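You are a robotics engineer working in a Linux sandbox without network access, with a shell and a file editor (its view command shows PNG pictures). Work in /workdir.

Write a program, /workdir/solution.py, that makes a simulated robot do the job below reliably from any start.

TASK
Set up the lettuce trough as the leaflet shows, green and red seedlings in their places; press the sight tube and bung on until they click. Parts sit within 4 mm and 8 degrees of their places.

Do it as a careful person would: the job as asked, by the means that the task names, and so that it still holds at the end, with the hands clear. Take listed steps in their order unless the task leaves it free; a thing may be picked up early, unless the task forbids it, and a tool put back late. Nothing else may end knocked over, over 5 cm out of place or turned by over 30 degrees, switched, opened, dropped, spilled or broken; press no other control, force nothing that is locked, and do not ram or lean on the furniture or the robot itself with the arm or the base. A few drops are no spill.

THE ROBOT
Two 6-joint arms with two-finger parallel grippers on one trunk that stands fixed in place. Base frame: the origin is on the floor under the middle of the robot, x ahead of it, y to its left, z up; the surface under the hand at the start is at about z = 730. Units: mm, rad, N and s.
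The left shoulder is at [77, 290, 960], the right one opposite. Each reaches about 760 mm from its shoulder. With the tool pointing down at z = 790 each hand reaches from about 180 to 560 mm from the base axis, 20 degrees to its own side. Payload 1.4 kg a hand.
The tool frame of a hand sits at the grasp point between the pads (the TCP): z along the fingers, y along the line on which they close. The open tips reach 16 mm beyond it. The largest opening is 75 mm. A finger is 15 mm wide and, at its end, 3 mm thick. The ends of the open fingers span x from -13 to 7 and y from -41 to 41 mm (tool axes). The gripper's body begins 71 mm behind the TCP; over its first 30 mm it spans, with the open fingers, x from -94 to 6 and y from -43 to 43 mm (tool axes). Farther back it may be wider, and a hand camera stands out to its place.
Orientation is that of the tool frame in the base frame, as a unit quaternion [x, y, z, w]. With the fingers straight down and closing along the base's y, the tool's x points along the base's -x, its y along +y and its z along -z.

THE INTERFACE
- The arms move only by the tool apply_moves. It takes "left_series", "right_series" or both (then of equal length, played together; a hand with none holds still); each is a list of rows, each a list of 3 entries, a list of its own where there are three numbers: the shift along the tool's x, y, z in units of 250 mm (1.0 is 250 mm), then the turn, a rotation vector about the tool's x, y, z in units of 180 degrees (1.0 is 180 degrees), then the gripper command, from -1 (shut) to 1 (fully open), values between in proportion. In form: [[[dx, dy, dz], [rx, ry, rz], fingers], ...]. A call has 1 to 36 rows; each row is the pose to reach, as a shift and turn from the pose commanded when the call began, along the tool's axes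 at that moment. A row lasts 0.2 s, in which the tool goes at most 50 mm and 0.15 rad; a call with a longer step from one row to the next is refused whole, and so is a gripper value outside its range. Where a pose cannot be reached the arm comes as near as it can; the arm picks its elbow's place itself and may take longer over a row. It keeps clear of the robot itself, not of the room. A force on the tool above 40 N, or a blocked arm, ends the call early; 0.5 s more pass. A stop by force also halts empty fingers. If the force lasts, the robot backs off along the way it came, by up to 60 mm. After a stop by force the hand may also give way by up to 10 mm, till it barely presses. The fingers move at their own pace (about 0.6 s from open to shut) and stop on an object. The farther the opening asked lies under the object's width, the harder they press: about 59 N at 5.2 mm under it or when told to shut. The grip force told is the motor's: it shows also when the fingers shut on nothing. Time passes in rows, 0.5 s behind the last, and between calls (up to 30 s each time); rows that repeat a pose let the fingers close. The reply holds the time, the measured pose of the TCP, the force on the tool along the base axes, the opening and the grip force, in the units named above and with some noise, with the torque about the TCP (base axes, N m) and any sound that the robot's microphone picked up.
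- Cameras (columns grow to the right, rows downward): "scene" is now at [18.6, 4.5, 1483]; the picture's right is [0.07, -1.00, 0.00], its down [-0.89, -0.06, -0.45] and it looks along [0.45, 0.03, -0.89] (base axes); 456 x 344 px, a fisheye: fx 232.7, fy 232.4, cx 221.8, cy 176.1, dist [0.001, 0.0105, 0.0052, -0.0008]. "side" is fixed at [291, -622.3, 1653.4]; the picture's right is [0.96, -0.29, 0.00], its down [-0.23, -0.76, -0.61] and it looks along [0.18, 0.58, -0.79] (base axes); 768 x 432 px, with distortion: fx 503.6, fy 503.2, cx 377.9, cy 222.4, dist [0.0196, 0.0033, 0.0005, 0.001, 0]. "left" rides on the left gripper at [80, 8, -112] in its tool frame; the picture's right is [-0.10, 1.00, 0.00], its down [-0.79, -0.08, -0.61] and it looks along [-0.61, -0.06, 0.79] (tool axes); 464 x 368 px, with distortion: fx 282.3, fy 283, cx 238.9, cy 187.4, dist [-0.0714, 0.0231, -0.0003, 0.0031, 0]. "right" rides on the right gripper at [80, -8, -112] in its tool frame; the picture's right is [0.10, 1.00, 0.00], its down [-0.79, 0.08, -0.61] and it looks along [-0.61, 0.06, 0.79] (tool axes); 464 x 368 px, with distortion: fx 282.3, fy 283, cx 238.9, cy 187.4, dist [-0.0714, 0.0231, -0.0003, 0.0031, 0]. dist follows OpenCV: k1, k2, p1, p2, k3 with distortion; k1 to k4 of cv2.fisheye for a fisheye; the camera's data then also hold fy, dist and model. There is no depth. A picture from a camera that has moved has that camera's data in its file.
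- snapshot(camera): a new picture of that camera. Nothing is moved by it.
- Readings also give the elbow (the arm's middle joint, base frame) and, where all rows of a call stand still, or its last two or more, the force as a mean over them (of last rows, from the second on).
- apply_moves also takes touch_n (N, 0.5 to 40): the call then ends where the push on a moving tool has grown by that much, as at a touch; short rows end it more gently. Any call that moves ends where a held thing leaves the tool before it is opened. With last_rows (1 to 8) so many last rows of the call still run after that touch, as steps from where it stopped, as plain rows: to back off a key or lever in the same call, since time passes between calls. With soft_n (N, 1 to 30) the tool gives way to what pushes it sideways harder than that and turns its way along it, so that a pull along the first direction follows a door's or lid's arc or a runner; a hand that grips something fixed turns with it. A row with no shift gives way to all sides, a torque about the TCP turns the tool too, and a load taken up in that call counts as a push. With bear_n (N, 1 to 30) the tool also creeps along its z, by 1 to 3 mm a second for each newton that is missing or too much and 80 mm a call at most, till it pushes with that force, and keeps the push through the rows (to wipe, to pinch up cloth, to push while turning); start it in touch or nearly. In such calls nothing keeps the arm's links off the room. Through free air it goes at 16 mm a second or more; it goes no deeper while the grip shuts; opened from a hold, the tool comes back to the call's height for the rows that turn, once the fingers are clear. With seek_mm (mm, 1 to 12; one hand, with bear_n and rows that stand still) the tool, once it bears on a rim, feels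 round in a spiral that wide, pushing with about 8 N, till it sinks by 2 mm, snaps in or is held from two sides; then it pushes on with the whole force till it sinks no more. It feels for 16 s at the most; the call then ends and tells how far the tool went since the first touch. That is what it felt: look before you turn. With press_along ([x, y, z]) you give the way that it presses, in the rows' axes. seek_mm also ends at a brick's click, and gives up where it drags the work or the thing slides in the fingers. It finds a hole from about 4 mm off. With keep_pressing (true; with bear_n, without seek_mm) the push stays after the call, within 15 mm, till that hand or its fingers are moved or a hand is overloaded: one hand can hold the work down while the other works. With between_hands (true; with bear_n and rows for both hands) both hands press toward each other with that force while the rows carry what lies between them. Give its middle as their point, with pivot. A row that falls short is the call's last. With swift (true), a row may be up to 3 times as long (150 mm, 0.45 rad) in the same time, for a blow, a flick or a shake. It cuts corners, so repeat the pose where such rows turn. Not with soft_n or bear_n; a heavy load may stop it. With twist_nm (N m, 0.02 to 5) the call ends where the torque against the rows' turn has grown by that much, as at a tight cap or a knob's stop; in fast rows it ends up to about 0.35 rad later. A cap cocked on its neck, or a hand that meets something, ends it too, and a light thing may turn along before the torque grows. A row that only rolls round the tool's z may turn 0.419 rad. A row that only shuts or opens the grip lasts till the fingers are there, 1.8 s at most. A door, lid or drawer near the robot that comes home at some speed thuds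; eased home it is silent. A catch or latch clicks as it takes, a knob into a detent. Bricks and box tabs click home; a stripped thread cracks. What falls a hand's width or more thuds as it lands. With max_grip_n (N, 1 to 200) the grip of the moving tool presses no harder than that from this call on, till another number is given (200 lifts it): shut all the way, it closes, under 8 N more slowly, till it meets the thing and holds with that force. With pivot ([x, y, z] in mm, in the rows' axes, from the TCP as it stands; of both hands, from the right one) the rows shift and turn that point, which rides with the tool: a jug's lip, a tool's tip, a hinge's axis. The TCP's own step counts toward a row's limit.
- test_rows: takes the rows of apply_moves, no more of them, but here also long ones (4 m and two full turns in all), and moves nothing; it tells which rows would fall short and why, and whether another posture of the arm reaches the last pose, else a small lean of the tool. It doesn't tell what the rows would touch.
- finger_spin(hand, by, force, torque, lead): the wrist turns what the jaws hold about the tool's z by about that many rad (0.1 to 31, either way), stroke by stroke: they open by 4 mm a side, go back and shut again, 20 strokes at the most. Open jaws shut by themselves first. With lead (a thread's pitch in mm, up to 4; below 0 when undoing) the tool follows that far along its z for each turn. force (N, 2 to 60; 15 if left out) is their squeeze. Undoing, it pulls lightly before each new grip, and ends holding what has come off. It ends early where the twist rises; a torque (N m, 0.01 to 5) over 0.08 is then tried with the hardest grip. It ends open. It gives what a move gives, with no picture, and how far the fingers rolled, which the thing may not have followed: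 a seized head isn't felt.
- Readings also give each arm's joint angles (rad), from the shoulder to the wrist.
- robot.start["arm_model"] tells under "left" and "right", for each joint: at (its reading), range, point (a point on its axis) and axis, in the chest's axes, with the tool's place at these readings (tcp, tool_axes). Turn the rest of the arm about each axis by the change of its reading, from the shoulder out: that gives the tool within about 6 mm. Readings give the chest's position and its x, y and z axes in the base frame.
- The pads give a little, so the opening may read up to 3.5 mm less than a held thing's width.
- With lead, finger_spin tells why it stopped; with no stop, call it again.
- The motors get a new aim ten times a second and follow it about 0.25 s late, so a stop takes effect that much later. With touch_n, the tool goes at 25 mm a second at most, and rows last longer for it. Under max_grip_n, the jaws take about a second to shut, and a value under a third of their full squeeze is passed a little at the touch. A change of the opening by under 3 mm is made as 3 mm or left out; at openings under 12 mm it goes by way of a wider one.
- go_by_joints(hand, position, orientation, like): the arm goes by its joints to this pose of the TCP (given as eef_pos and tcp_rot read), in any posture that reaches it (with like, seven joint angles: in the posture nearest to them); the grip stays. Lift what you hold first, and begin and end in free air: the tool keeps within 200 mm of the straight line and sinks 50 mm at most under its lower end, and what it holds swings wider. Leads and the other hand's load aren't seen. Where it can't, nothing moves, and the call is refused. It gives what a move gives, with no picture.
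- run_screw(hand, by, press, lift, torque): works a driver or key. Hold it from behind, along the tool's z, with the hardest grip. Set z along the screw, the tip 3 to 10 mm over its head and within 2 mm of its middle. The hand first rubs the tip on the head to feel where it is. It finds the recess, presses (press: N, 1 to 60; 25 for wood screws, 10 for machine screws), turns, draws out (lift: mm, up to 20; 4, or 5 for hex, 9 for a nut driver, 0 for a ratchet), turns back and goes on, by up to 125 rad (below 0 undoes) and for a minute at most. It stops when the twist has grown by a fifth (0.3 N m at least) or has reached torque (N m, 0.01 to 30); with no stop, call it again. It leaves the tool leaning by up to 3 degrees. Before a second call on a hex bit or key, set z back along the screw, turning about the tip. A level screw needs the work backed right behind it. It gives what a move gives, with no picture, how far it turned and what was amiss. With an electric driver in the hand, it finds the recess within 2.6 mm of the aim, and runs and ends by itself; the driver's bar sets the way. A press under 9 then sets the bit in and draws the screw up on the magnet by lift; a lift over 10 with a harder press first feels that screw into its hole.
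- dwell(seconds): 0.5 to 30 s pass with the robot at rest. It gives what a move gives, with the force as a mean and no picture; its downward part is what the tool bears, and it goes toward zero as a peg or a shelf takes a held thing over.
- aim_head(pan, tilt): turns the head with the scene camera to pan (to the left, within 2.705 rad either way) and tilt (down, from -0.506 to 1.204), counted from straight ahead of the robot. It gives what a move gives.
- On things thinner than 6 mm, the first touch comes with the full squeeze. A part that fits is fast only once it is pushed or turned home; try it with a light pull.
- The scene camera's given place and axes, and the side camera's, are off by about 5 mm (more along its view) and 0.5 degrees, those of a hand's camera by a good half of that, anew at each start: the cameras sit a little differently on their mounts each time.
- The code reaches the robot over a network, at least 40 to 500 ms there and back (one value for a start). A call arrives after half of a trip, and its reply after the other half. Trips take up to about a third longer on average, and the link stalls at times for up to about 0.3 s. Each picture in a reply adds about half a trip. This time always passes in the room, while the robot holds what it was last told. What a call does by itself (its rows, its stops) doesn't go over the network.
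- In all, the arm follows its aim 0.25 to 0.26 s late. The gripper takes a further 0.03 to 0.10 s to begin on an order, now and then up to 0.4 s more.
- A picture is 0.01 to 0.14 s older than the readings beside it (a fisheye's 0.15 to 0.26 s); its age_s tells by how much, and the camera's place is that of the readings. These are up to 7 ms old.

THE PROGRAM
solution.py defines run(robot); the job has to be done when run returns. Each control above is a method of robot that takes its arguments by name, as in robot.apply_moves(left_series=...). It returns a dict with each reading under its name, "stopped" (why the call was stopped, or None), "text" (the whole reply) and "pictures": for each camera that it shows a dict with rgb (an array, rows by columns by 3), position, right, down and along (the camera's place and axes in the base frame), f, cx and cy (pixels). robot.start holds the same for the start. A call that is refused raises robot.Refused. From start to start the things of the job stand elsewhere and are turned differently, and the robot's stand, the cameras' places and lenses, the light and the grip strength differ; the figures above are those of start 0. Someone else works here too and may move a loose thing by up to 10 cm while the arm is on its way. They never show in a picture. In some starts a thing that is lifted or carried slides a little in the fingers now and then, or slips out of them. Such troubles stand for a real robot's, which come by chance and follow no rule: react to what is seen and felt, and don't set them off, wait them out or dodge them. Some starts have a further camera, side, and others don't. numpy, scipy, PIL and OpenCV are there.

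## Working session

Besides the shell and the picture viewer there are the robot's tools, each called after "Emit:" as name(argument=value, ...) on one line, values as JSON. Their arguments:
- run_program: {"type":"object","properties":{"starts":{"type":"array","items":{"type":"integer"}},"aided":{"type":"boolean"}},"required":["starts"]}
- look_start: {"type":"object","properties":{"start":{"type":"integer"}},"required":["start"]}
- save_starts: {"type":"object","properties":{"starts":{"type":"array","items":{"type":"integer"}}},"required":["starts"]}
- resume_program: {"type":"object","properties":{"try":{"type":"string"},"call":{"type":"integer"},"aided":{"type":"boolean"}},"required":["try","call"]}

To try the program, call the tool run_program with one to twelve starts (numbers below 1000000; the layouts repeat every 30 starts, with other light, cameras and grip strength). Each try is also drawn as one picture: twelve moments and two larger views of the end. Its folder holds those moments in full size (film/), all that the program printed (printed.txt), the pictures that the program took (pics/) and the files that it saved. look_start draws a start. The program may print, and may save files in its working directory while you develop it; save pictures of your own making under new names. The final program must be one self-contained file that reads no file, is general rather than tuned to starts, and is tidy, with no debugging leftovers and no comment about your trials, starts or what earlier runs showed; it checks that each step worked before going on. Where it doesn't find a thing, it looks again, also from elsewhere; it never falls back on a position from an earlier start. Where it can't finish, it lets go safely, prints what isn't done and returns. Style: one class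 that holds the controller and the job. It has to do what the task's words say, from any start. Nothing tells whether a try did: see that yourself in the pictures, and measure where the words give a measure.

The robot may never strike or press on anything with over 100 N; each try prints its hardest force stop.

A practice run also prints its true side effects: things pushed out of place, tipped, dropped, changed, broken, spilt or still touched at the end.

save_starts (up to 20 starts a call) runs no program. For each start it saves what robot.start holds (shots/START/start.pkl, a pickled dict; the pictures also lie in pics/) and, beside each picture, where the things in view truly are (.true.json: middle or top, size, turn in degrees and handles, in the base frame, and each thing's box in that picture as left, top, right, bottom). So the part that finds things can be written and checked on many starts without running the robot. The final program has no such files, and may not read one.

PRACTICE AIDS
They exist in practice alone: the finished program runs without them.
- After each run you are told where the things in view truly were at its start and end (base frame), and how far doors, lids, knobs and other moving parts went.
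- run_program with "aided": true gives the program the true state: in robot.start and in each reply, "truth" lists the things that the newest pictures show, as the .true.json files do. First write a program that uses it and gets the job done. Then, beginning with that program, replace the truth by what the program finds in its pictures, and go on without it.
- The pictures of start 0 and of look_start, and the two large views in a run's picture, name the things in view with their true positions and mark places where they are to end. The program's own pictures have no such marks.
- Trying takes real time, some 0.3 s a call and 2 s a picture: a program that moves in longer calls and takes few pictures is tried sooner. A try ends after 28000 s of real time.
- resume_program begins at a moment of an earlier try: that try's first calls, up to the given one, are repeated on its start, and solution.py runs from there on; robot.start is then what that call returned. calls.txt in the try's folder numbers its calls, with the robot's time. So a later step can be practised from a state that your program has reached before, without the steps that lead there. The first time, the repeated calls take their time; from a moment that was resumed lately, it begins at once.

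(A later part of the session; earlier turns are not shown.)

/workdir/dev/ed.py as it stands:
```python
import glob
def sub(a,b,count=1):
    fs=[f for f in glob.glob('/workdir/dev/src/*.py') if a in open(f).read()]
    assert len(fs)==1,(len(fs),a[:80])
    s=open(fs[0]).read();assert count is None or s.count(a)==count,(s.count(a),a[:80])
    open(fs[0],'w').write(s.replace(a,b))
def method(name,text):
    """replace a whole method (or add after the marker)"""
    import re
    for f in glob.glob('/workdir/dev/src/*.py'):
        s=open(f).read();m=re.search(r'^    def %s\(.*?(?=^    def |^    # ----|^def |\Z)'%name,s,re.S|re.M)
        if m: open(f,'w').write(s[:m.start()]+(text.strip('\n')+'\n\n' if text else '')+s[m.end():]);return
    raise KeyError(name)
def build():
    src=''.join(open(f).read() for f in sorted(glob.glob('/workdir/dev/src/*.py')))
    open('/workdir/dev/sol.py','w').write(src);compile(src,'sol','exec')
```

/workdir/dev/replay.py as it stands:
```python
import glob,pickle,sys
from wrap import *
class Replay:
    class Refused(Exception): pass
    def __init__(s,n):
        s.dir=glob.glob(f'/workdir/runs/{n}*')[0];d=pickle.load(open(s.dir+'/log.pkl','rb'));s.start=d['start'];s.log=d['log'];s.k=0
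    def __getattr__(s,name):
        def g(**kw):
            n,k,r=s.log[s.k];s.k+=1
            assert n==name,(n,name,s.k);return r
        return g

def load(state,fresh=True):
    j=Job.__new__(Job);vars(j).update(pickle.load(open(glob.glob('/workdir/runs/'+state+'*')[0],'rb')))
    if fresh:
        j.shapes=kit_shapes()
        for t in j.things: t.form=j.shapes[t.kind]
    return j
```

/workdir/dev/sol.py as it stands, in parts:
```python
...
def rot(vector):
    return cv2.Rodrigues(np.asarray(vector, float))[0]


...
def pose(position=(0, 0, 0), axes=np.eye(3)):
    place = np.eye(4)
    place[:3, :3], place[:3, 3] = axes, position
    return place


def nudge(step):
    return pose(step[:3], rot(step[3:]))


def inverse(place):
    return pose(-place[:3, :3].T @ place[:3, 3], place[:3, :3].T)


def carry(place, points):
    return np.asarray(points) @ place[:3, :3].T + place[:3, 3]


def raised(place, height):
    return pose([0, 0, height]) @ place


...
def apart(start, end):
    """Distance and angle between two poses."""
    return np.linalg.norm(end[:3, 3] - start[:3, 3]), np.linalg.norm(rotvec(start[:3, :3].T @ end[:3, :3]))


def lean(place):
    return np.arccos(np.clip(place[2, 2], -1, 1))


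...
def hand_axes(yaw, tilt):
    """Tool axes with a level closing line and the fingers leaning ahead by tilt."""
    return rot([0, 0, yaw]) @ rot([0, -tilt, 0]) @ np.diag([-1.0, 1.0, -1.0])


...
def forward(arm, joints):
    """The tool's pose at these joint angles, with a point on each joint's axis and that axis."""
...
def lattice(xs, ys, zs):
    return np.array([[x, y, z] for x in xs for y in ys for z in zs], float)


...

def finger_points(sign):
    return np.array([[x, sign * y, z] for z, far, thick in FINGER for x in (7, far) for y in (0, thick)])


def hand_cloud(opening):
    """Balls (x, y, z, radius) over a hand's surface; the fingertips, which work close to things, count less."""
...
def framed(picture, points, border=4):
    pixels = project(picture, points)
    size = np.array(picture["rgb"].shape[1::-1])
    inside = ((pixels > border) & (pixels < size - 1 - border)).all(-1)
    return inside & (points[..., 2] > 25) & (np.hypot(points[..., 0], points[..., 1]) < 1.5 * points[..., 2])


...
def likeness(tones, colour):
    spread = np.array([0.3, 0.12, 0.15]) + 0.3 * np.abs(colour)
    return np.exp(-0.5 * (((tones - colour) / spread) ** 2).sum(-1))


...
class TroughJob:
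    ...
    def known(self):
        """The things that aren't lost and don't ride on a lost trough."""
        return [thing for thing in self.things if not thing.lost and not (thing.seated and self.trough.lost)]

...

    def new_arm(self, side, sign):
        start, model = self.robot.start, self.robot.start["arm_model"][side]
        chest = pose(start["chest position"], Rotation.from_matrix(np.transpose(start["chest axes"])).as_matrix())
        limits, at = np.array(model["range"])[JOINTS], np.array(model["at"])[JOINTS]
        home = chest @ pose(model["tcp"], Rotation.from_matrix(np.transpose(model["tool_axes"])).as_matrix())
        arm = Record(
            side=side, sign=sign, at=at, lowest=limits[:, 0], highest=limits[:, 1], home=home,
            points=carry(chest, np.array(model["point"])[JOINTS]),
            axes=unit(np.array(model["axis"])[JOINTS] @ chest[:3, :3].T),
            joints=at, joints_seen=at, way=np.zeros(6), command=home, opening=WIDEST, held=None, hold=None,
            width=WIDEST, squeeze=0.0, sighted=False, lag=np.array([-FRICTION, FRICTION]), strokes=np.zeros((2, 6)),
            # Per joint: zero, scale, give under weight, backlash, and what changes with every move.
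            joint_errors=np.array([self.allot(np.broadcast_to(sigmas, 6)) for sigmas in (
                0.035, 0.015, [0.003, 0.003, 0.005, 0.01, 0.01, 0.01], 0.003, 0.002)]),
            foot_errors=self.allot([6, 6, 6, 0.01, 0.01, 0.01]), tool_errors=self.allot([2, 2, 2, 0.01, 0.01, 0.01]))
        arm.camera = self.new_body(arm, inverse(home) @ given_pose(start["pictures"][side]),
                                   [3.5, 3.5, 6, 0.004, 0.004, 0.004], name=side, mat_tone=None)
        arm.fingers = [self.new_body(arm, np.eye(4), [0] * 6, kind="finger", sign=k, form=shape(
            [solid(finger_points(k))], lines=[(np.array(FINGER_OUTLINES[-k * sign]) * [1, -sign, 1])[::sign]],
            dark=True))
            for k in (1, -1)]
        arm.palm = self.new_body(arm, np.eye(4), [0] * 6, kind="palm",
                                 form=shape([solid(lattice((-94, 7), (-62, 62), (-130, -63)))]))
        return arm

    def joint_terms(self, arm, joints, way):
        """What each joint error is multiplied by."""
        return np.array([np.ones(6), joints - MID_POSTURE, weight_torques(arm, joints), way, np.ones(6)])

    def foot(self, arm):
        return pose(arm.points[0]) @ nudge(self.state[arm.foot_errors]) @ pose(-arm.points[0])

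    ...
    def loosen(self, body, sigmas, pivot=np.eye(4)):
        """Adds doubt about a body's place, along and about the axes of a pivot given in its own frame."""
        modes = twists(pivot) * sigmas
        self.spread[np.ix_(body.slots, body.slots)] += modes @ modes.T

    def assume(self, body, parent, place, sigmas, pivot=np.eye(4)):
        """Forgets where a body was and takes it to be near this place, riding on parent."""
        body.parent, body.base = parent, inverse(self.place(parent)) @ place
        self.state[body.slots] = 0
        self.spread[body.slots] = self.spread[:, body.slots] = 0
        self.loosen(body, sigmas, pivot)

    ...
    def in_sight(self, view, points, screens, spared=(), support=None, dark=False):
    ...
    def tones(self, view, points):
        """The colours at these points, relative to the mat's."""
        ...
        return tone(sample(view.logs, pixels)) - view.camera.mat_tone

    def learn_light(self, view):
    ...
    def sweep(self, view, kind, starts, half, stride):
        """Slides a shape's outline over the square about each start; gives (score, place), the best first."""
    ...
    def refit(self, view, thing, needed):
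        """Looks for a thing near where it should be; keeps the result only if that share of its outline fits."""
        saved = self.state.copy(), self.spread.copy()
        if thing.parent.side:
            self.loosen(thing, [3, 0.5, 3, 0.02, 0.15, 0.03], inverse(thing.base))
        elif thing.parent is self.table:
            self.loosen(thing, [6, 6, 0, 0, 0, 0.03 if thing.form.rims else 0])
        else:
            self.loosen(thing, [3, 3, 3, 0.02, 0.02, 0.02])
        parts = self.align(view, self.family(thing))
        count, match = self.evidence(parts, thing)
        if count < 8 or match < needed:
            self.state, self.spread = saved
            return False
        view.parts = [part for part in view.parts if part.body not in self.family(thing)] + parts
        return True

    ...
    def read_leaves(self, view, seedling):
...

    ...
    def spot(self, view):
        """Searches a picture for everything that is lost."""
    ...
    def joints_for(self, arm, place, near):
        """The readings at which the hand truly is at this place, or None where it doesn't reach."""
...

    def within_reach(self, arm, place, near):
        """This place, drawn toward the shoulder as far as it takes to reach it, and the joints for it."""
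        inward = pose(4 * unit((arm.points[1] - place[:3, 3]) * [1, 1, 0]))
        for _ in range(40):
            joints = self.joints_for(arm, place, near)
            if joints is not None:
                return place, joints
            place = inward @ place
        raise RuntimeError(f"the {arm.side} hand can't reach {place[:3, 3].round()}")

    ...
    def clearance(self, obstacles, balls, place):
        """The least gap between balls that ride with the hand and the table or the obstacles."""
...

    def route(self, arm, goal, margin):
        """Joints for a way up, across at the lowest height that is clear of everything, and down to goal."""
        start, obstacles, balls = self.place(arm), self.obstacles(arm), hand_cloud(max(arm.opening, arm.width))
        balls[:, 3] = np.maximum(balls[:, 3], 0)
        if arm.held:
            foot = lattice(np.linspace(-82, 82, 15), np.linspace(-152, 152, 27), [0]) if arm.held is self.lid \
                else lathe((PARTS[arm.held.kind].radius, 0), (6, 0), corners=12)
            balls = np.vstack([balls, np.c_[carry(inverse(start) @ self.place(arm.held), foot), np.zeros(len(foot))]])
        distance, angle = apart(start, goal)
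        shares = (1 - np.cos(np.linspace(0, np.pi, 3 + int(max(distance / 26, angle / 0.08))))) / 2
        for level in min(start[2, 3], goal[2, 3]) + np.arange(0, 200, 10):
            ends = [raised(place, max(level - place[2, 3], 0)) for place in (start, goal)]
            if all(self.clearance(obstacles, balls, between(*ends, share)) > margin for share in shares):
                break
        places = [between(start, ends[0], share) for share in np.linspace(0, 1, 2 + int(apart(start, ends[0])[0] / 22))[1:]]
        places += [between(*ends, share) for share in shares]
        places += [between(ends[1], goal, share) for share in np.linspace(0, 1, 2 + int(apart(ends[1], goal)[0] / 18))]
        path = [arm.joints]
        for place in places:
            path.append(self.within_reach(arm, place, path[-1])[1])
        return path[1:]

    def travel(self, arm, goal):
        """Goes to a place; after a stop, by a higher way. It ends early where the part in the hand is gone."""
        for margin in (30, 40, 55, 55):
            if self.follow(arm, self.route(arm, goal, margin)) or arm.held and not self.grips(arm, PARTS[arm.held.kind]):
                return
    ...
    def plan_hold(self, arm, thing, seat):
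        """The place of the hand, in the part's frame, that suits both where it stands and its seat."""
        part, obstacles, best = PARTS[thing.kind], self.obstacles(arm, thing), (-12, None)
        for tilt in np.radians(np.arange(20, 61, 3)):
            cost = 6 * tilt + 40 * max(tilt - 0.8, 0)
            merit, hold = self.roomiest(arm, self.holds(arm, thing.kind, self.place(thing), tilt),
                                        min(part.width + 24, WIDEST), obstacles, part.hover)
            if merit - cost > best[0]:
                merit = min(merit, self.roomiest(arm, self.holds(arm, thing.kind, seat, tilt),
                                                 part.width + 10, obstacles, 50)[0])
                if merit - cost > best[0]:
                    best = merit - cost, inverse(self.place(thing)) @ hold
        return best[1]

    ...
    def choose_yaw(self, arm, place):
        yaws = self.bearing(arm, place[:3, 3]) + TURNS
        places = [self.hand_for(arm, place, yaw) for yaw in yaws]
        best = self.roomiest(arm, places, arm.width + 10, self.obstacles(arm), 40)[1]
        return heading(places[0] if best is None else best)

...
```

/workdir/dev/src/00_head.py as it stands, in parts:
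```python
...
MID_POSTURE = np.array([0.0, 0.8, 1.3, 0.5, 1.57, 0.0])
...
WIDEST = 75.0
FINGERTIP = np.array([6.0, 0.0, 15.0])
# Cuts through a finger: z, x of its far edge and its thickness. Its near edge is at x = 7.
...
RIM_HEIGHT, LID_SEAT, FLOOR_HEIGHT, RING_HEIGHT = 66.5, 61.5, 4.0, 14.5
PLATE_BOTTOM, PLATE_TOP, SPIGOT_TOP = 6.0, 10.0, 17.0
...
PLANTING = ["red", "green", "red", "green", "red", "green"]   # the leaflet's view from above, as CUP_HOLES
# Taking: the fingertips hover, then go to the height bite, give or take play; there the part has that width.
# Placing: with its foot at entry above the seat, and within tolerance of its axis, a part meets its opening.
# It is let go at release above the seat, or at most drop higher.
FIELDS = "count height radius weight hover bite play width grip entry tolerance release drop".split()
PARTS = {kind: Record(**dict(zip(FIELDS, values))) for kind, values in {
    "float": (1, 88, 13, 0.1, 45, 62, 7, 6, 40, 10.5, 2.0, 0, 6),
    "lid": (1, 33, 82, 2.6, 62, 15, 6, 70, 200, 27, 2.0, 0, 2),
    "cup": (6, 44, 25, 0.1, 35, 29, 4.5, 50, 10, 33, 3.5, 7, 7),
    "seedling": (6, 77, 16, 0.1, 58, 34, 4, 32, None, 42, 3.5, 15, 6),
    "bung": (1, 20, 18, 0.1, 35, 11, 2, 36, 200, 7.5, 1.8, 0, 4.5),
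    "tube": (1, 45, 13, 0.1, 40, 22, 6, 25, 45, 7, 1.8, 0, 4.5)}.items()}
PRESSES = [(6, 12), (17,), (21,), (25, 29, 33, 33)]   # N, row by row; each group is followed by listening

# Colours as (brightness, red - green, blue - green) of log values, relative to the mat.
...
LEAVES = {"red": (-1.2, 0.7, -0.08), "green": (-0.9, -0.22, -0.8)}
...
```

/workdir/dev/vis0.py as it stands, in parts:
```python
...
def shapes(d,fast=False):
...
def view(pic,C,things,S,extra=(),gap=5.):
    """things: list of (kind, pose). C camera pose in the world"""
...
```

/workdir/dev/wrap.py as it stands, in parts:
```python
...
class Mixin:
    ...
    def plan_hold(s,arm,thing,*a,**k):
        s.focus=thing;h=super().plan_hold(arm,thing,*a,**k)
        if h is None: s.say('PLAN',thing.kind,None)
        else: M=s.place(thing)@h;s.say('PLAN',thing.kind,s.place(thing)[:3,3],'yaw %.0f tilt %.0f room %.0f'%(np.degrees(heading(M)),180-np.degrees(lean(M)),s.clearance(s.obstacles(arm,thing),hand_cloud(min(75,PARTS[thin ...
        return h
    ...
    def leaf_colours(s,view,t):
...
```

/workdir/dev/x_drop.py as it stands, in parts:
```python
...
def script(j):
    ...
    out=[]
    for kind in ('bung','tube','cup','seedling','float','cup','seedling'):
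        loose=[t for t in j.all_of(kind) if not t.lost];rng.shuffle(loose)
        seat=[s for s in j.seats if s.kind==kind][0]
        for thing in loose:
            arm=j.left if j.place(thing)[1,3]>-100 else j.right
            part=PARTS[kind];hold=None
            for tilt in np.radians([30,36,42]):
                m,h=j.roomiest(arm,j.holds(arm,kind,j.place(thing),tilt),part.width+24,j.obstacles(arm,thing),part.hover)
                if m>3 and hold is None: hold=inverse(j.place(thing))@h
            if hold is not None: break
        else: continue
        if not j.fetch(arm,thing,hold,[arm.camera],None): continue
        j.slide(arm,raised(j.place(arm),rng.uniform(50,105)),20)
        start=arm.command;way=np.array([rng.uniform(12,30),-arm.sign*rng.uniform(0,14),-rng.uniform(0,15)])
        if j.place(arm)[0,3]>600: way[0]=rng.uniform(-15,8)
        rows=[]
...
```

View /tmp/a.png

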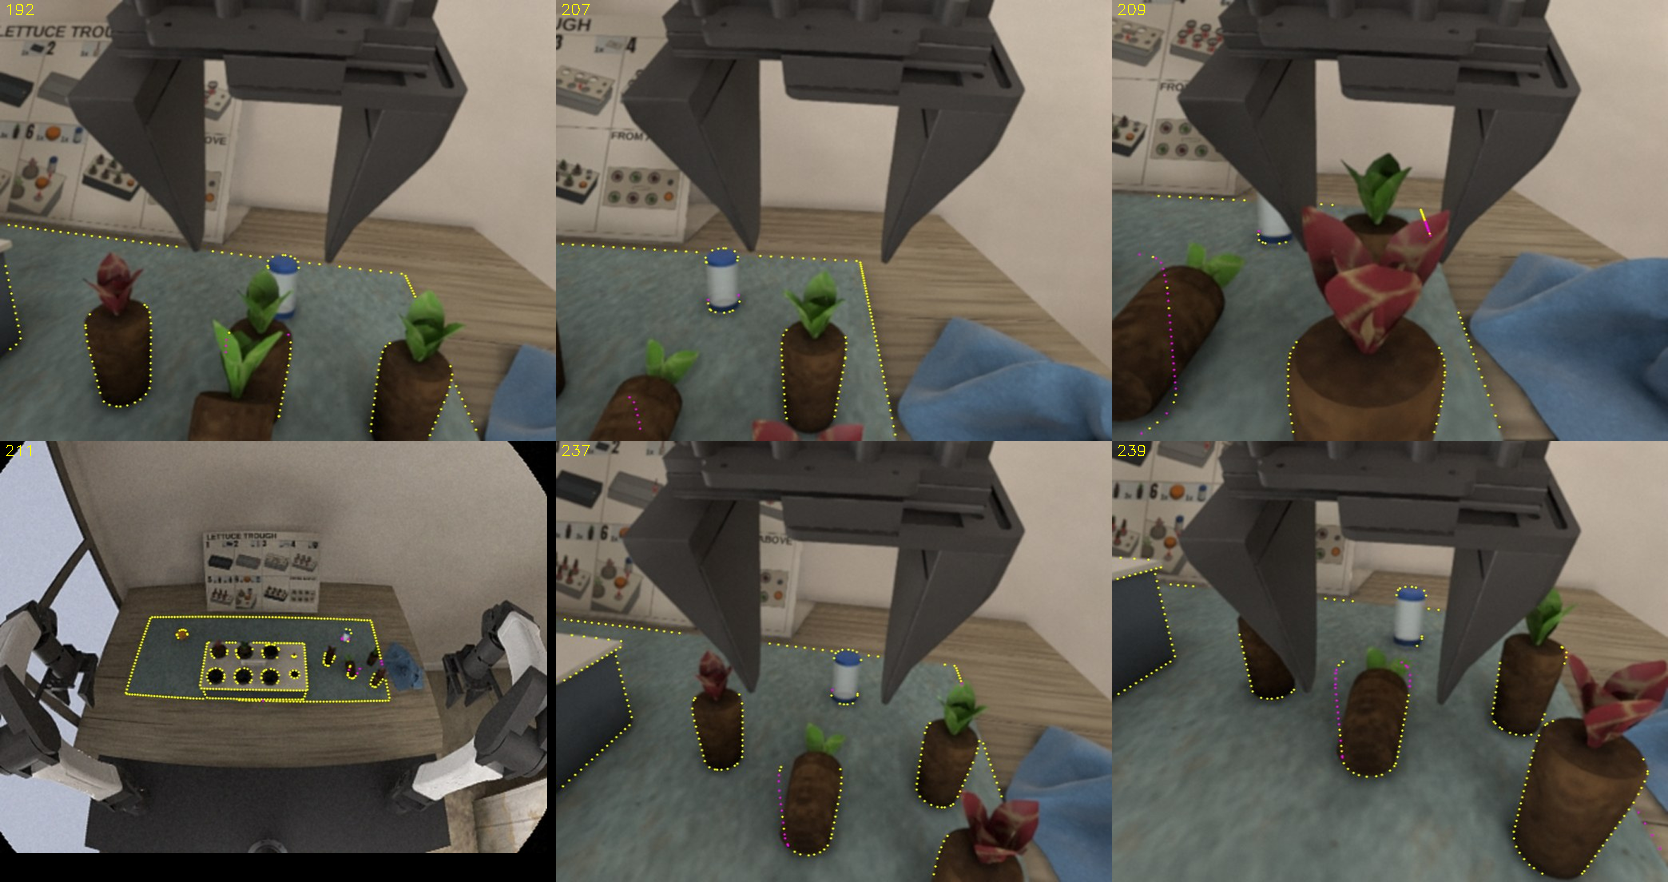

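```bash
cd /workdir/dev; mkdir -p bak; cp -r src bak/src_041; cat > /tmp/e.py <<'E'
import sys;sys.path.insert(0,'/workdir/dev')
from ed import *
s=open('/workdir/dev/src/00_head.py').read()
a=s.index('# Taking: the fingertips');b=s.index('PRESSES =')
s=s[:a]+'''# Taking: the fingertips hover, then go to the height bite, give or take play; there the part has that width.
# The grip is a force; without one the part is soft and only just pinched.
# Placing: with its foot at entry above the seat, and within tolerance of its axis, a part meets its opening.
# It is let go at release above the seat, or at most drop higher. Fallen over, its axis leans by lying.
FIELDS = "count height radius weight hover bite play width grip entry tolerance release drop lying".split()
PARTS = {kind: Record(**dict(zip(FIELDS, values))) for kind, values in {
    "float": (1, 88, 13, 0.1, 45, 62, 7, 6, 40, 10.5, 2.0, 0, 6, 1.57),
    "lid": (1, 33, 82, 2.6, 62, 15, 6, 70, 200, 27, 2.0, 0, 2, None),
    "cup": (6, 44, 25, 0.1, 35, 29, 4.5, 50, 10, 33, 3.5, 7, 7, 1.35),
    "seedling": (6, 77, 16, 0.1, 58, 34, 4, 32, None, 42, 3.5, 15, 6, 1.5),
    "bung": (1, 20, 18, 0.1, 35, 11, 2, 36, 200, 7.5, 1.8, 0, 4.5, None),
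    "tube": (1, 45, 13, 0.1, 40, 22, 6, 25, 45, 7, 1.8, 0, 4.5, 1.57)}.items()}
'''+s[b:]
s=s.replace("FINGERTIP = np.array([6.0, 0.0, 15.0])","FINGERTIP, PAD = np.array([6.0, 0.0, 15.0]), np.array([0.0, 0.0, 10.0])")
open('/workdir/dev/src/00_head.py','w').write(s)
sub('''def finger_points(sign):''','''def resting(form, spot, yaw, pitch):
    """The pose of a part that rests on a level surface, with the middle of its first piece over a spot."""
    axes = rot([0, 0, yaw]) @ rot([0, pitch, 0])
    lowest = min((piece.points @ axes[2]).min() for piece in form.solids)
    return pose(spot - np.r_[(axes @ form.solids[0].centre)[:2], lowest], axes)


def finger_points(sign):''')
sub('''        elif thing.parent is self.table:
            self.loosen(thing, [6, 6, 0, 0, 0, 0.03 if thing.form.rims else 0])
''','''        elif self.fallen(thing):
            level = inverse(self.place(thing)) @ pose(carry(self.place(thing), thing.form.solids[0].centre))
            self.loosen(thing, [5, 5, 1, 0.02, 0.02, 0.12] if thing.parent is self.table else [5, 5, 4, 0.1, 0.1, 0.12], level)
        elif thing.parent is self.table:
            self.loosen(thing, [6, 6, 0, 0, 0, 0.03 if thing.form.rims else 0])
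''')
sub('''    def new_arm(self, side, sign):''','''    def fallen(self, thing):
        return lean(self.place(thing)) > 0.6

    def new_arm(self, side, sign):''')
method('is_free','''
    def support(self, point):
        """What a part would rest on at this point, and the point on top of that."""
        for body, height in ((self.lid, PLATE_TOP), (self.trough, FLOOR_HEIGHT), (self.table, 0)):
            place = self.place(body)
            if body is self.table or not body.lost and (abs(carry(inverse(place), point)[:2]) < [82, 152]).all():
                return body, np.r_[point[:2], place[2, 3] + height]

    def tinted(self, view, kind, cells):
        """The cells in which something unknown has this kind's colour."""
        steps, screens = np.arange(-20, 21, 4), self.screens(view)
        patch, found = lattice(steps, steps, [PARTS[kind].radius]), []
        for cell in cells:
            points = cell + patch[likeness(self.tones(view, cell + patch), self.shapes[kind].solids[0].colour) > 0.4]
            if len(points) >= 4 and self.in_sight(view, points, screens).sum() >= 4:
                found.append(cell)
        return found
''')
method('spot','''
    def spot_large(self, view):
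        """Searches the head's picture for mat, trough and lid where they are lost."""
        for thing in (self.mat, self.trough, self.lid):
            if thing.lost:
                starts = [self.place(self.table) @ pose(point, rot([0, 0, angle]))
                          for point in lattice((330, 450, 570, 690), (-120, 0, 120), [0])
                          for angle in np.radians(np.arange(-30, 31, 3))]
                for score, place in self.sweep(view, thing.kind, starts, 60, 5)[:3]:
                    if thing.lost and score > 0.45:
                        self.adopt(view, thing, self.table, place)
        self.learn_light(view)

    def spot_parts(self, view, wanted):
        """Searches a picture for lost parts. Only a hand's camera shows enough to tell those that have fallen over."""
        close = view.camera is not self.head
        cells = [point for body, point in map(self.support, lattice(range(320, 780, 40), range(-560, 580, 40), [0]))
                 if (close or body is self.table)
                 and framed(view.picture, carry(inverse(self.place(view.camera)), point + [0, 0, 20]), -10)]
        for kind in ("seedling", "cup", "bung", "float", "tube"):
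            missing, part, form = [thing for thing in wanted if thing.kind == kind and thing.lost], PARTS[kind], self.shapes[kind]
            if not missing or view.camera.mat_tone is None:
                continue
            starts = [resting(form, cell, 0, 0) for cell in cells]
            if close and part.lying:
                starts += [resting(form, cell, yaw, part.lying) for cell in self.tinted(view, kind, cells)
                           for yaw in np.radians(np.arange(0, 360, 15))]
            core = np.array([[*form.solids[0].centre, part.radius - 5]])
            for score, place in self.sweep(view, kind, starts, 21, 2)[:40]:
                if missing and score > 0.5 and self.clearance(self.obstacles(), core, place) > 0:
                    missing.sort(key=lambda thing: apart(self.place(thing), place)[0])
                    if self.adopt(view, missing[0], self.support(carry(place, core[0, :3]))[0], place):
                        missing.pop(0)
''')
method('adopt','''
    def adopt(self, view, thing, support, place):
        """Takes a lost thing to rest at this place if its outline bears that out."""
        before = thing.parent, self.place(thing)
        if support is self.table and lean(place) < 0.1:
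            place = raised(place, self.place(self.table)[2, 3] - place[2, 3])
        self.assume(thing, support, place, [0] * 6)
        thing.lost, thing.votes = False, dict.fromkeys(LEAVES, 0.0)
        leafless = thing.kind == "seedling" and self.fallen(thing) and \\
            max(self.leaf_colours(view, thing).values(), default=1) < 0.1
        if leafless or not self.refit(view, thing, 0.7):
            self.assume(thing, *before, [0] * 6)
            thing.lost = True
        elif thing.kind == "seedling":
            self.read_leaves(view, thing)
        return not thing.lost
''')
method('obstacles','''
    def obstacles(self, spared=None):
        return [(inverse(self.place(thing)), piece) for thing in self.known()
                if thing is not spared and not thing.parent.side for piece in thing.form.solids if not piece.hollow]
''')
sub("self.obstacles(arm), hand_cloud","self.obstacles(), hand_cloud")
sub("self.obstacles(arm, thing), (-12","self.obstacles(thing), (-12")
sub("self.obstacles(arm), 40)","self.obstacles(), 40)")
method('route','''
    def route(self, arm, goal, margin):
        """Joints for a way up, across at the lowest height that is clear of everything, and down to goal."""
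        start, obstacles, balls = self.place(arm), self.obstacles(), hand_cloud(max(arm.opening, arm.width))
        balls[:, 3] = np.maximum(balls[:, 3], 0)
        if arm.held:
            points = lattice(np.linspace(-82, 82, 15), np.linspace(-152, 152, 27), [0]) if arm.held is self.lid \\
                else np.vstack([piece.points[::2] for piece in arm.held.form.solids])
            balls = np.vstack([balls, np.c_[carry(inverse(start) @ self.place(arm.held), points), np.zeros(len(points))]])
        for level in min(start[2, 3], goal[2, 3]) + np.arange(0, 200, 10):
            rise, fall = (self.climb(arm, place, near, level) for place, near in ((start, arm.joints), (goal, MID_POSTURE)))
            ends = [self.tool_at(arm, joints[-1]) for joints in (rise, fall)]
            distance, angle = apart(*ends)
            count = 3 + int(max(distance / 26, angle / 0.08, abs(fall[-1] - rise[-1]).max() / 0.11))
            across = [rise[-1] + (fall[-1] - rise[-1]) * (1 - np.cos(phase)) / 2 for phase in np.linspace(0, np.pi, count)]
            if all(self.clearance(obstacles, balls, self.tool_at(arm, joints)) > margin for joints in across):
                break
        return rise[1:] + across + fall[::-1]

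    def climb(self, arm, place, near, level):
        """Joints from a place straight up to a level."""
        height, path = max(level - place[2, 3], 0), [near]
        for up in np.linspace(0, height, 2 + int(height / 20)):
            path.append(self.within_reach(arm, raised(place, up), path[-1])[1])
        return path[1:]
''')
sub('''    def within_reach(self, arm, place, near):''','''    def tool_at(self, arm, joints):
        """Where the hand truly is at these readings."""
        true = joints + (self.joint_terms(arm, joints, np.zeros(6)) * self.state[arm.joint_errors]).sum(0)
        return self.foot(arm) @ forward(arm, true)[0] @ nudge(self.state[arm.tool_errors])

    def within_reach(self, arm, place, near):''')
build()
E
python3 /tmp/e.py; sed -i 's/s.obstacles(arm,thing)/s.obstacles(thing)/' wrap.py; sed -i 's/j.obstacles(arm,thing)/j.obstacles(thing)/' x_drop.py
cat > t_feas.py <<'E'
from replay import *
j=load('041_start4/s08');arm=j.right;z=j.place(j.table)[2,3]
def ok(x,y,yaw,tilt,h):
    A=hand_axes(np.radians(yaw),np.radians(tilt));P=pose(np.array([x,y,z+h])-A@PAD,A)
    return all(j.joints_for(arm,raised(P,u),MID_POSTURE) is not None for u in (0,50))
yaws=range(-180,180,15)
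print('yaw       ',''.join('%-4d'%y for y in yaws[::2]))
for x,y in ((440,-290),(500,-290),(560,-290),(620,-290),(680,-290),(500,-150),(500,0),(600,-150)):
    for tilt in (-35,-20,0,30,55):
        print(x,y,'%3d'%tilt,' '.join('#' if ok(x,y,yaw,tilt,15) else '.' for yaw in yaws))
E
python3 t_feas.py
```

```text
yaw        -180-150-120-90 -60 -30 0   30  60  90  120 150 
440 -290 -35 . . . . # # # # # . . . . . . . # # # # # . . .
440 -290 -20 . . . . # # # # # # # # # # # # # # # # # . . .
440 -290   0 . . . . . # # # # # # # # # # # # # # # # . . .
440 -290  30 . . . . . . # # # # # # # # # # # # # # . . . .
440 -290  55 . . . . . . . # # # # # # # # # # # . . . . . .
500 -290 -35 . . . . # # # # . . . . . . . . . # # # # . . .
500 -290 -20 . . . . # # # # # . . . . . . . # # # # # . . .
500 -290   0 . . . . . # # # # # # # # # # # # # # # # . . .
500 -290  30 . . . . . . # # # # # # # # # # # # # # . . . .
500 -290  55 . . . . . . . # # # # # # # # # # # # . . . . .
560 -290 -35 . . . . # # # . . . . . . . . . . . . # # . . .
560 -290 -20 . . . . # # # . . . . . . . . . . . # # # . . .
560 -290   0 . . . . . # # # # # . . . . . . # # # # # . . .
560 -290  30 . . . . . . # # # # # # # # # # # # # # . . . .
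560 -290  55 . . . . . . . # # # # # # # # # # # . . . . . .
620 -290 -35 . . . . # # . . . . . . . . . . . . . . # . . .
620 -290 -20 . . . . # . . . . . . . . . . . . . . . # . . .
620 -290   0 . . . . . . . . . . . . . . . . . . . . . . . .
620 -290  30 . . . . . . . . # # # # # # # # # . . . . . . .
620 -290  55 . . . . . . . . # # # # # # # # # # . . . . . .
680 -290 -35 . . . . . . . . . . . . . . . . . . . . . . . .
680 -290 -20 . . . . . . . . . . . . . . . . . . . . . . . .
680 -290   0 . . . . . . . . . . . . . . . . . . . . . . . .
680 -290  30 . . . . . . . . . . . . # . . . . . . . . . . .
680 -290  55 . . . . . . . . . # # # # # # # # . . . . . . .
500 -150 -35 . . . . . # # # # . . . . . . . . . . # # # . .
500 -150 -20 . . . . . # # # # # . . . . . . . . # # # # . .
500 -150   0 . . . . . . # # # # # # # # # # # # # # # # . .
500 -150  30 . . . . . . . # # # # # # # # # # # # # # . . .
500 -150  55 . . . . . . . . # # # # # # # # # # # # . . . .
500 0 -35 . . . . . . . # . . . . . . . . . . . . . # # .
500 0 -20 . . . . . . . # . . . . . . . . . . . . . # # .
500 0   0 . . . . . . . # . . . . . . . . . . . . . # # .
500 0  30 . . . . . . . . . # # # # # # # # # # # . . . .
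500 0  55 . . . . . . . . . # # # # # # # # # # # . . . .
600 -150 -35 . . . . . # . . . . . . . . . . . . . . . # . .
600 -150 -20 . . . . . # . . . . . . . . . . . . . . . # . .
600 -150   0 . . . . . . . . . . . . . . . . . . . . . . . .
600 -150  30 . . . . . . . . . # # # # # # # # # . . . . . .
600 -150  55 . . . . . . . . . # # # # # # # # # # . . . . .
```

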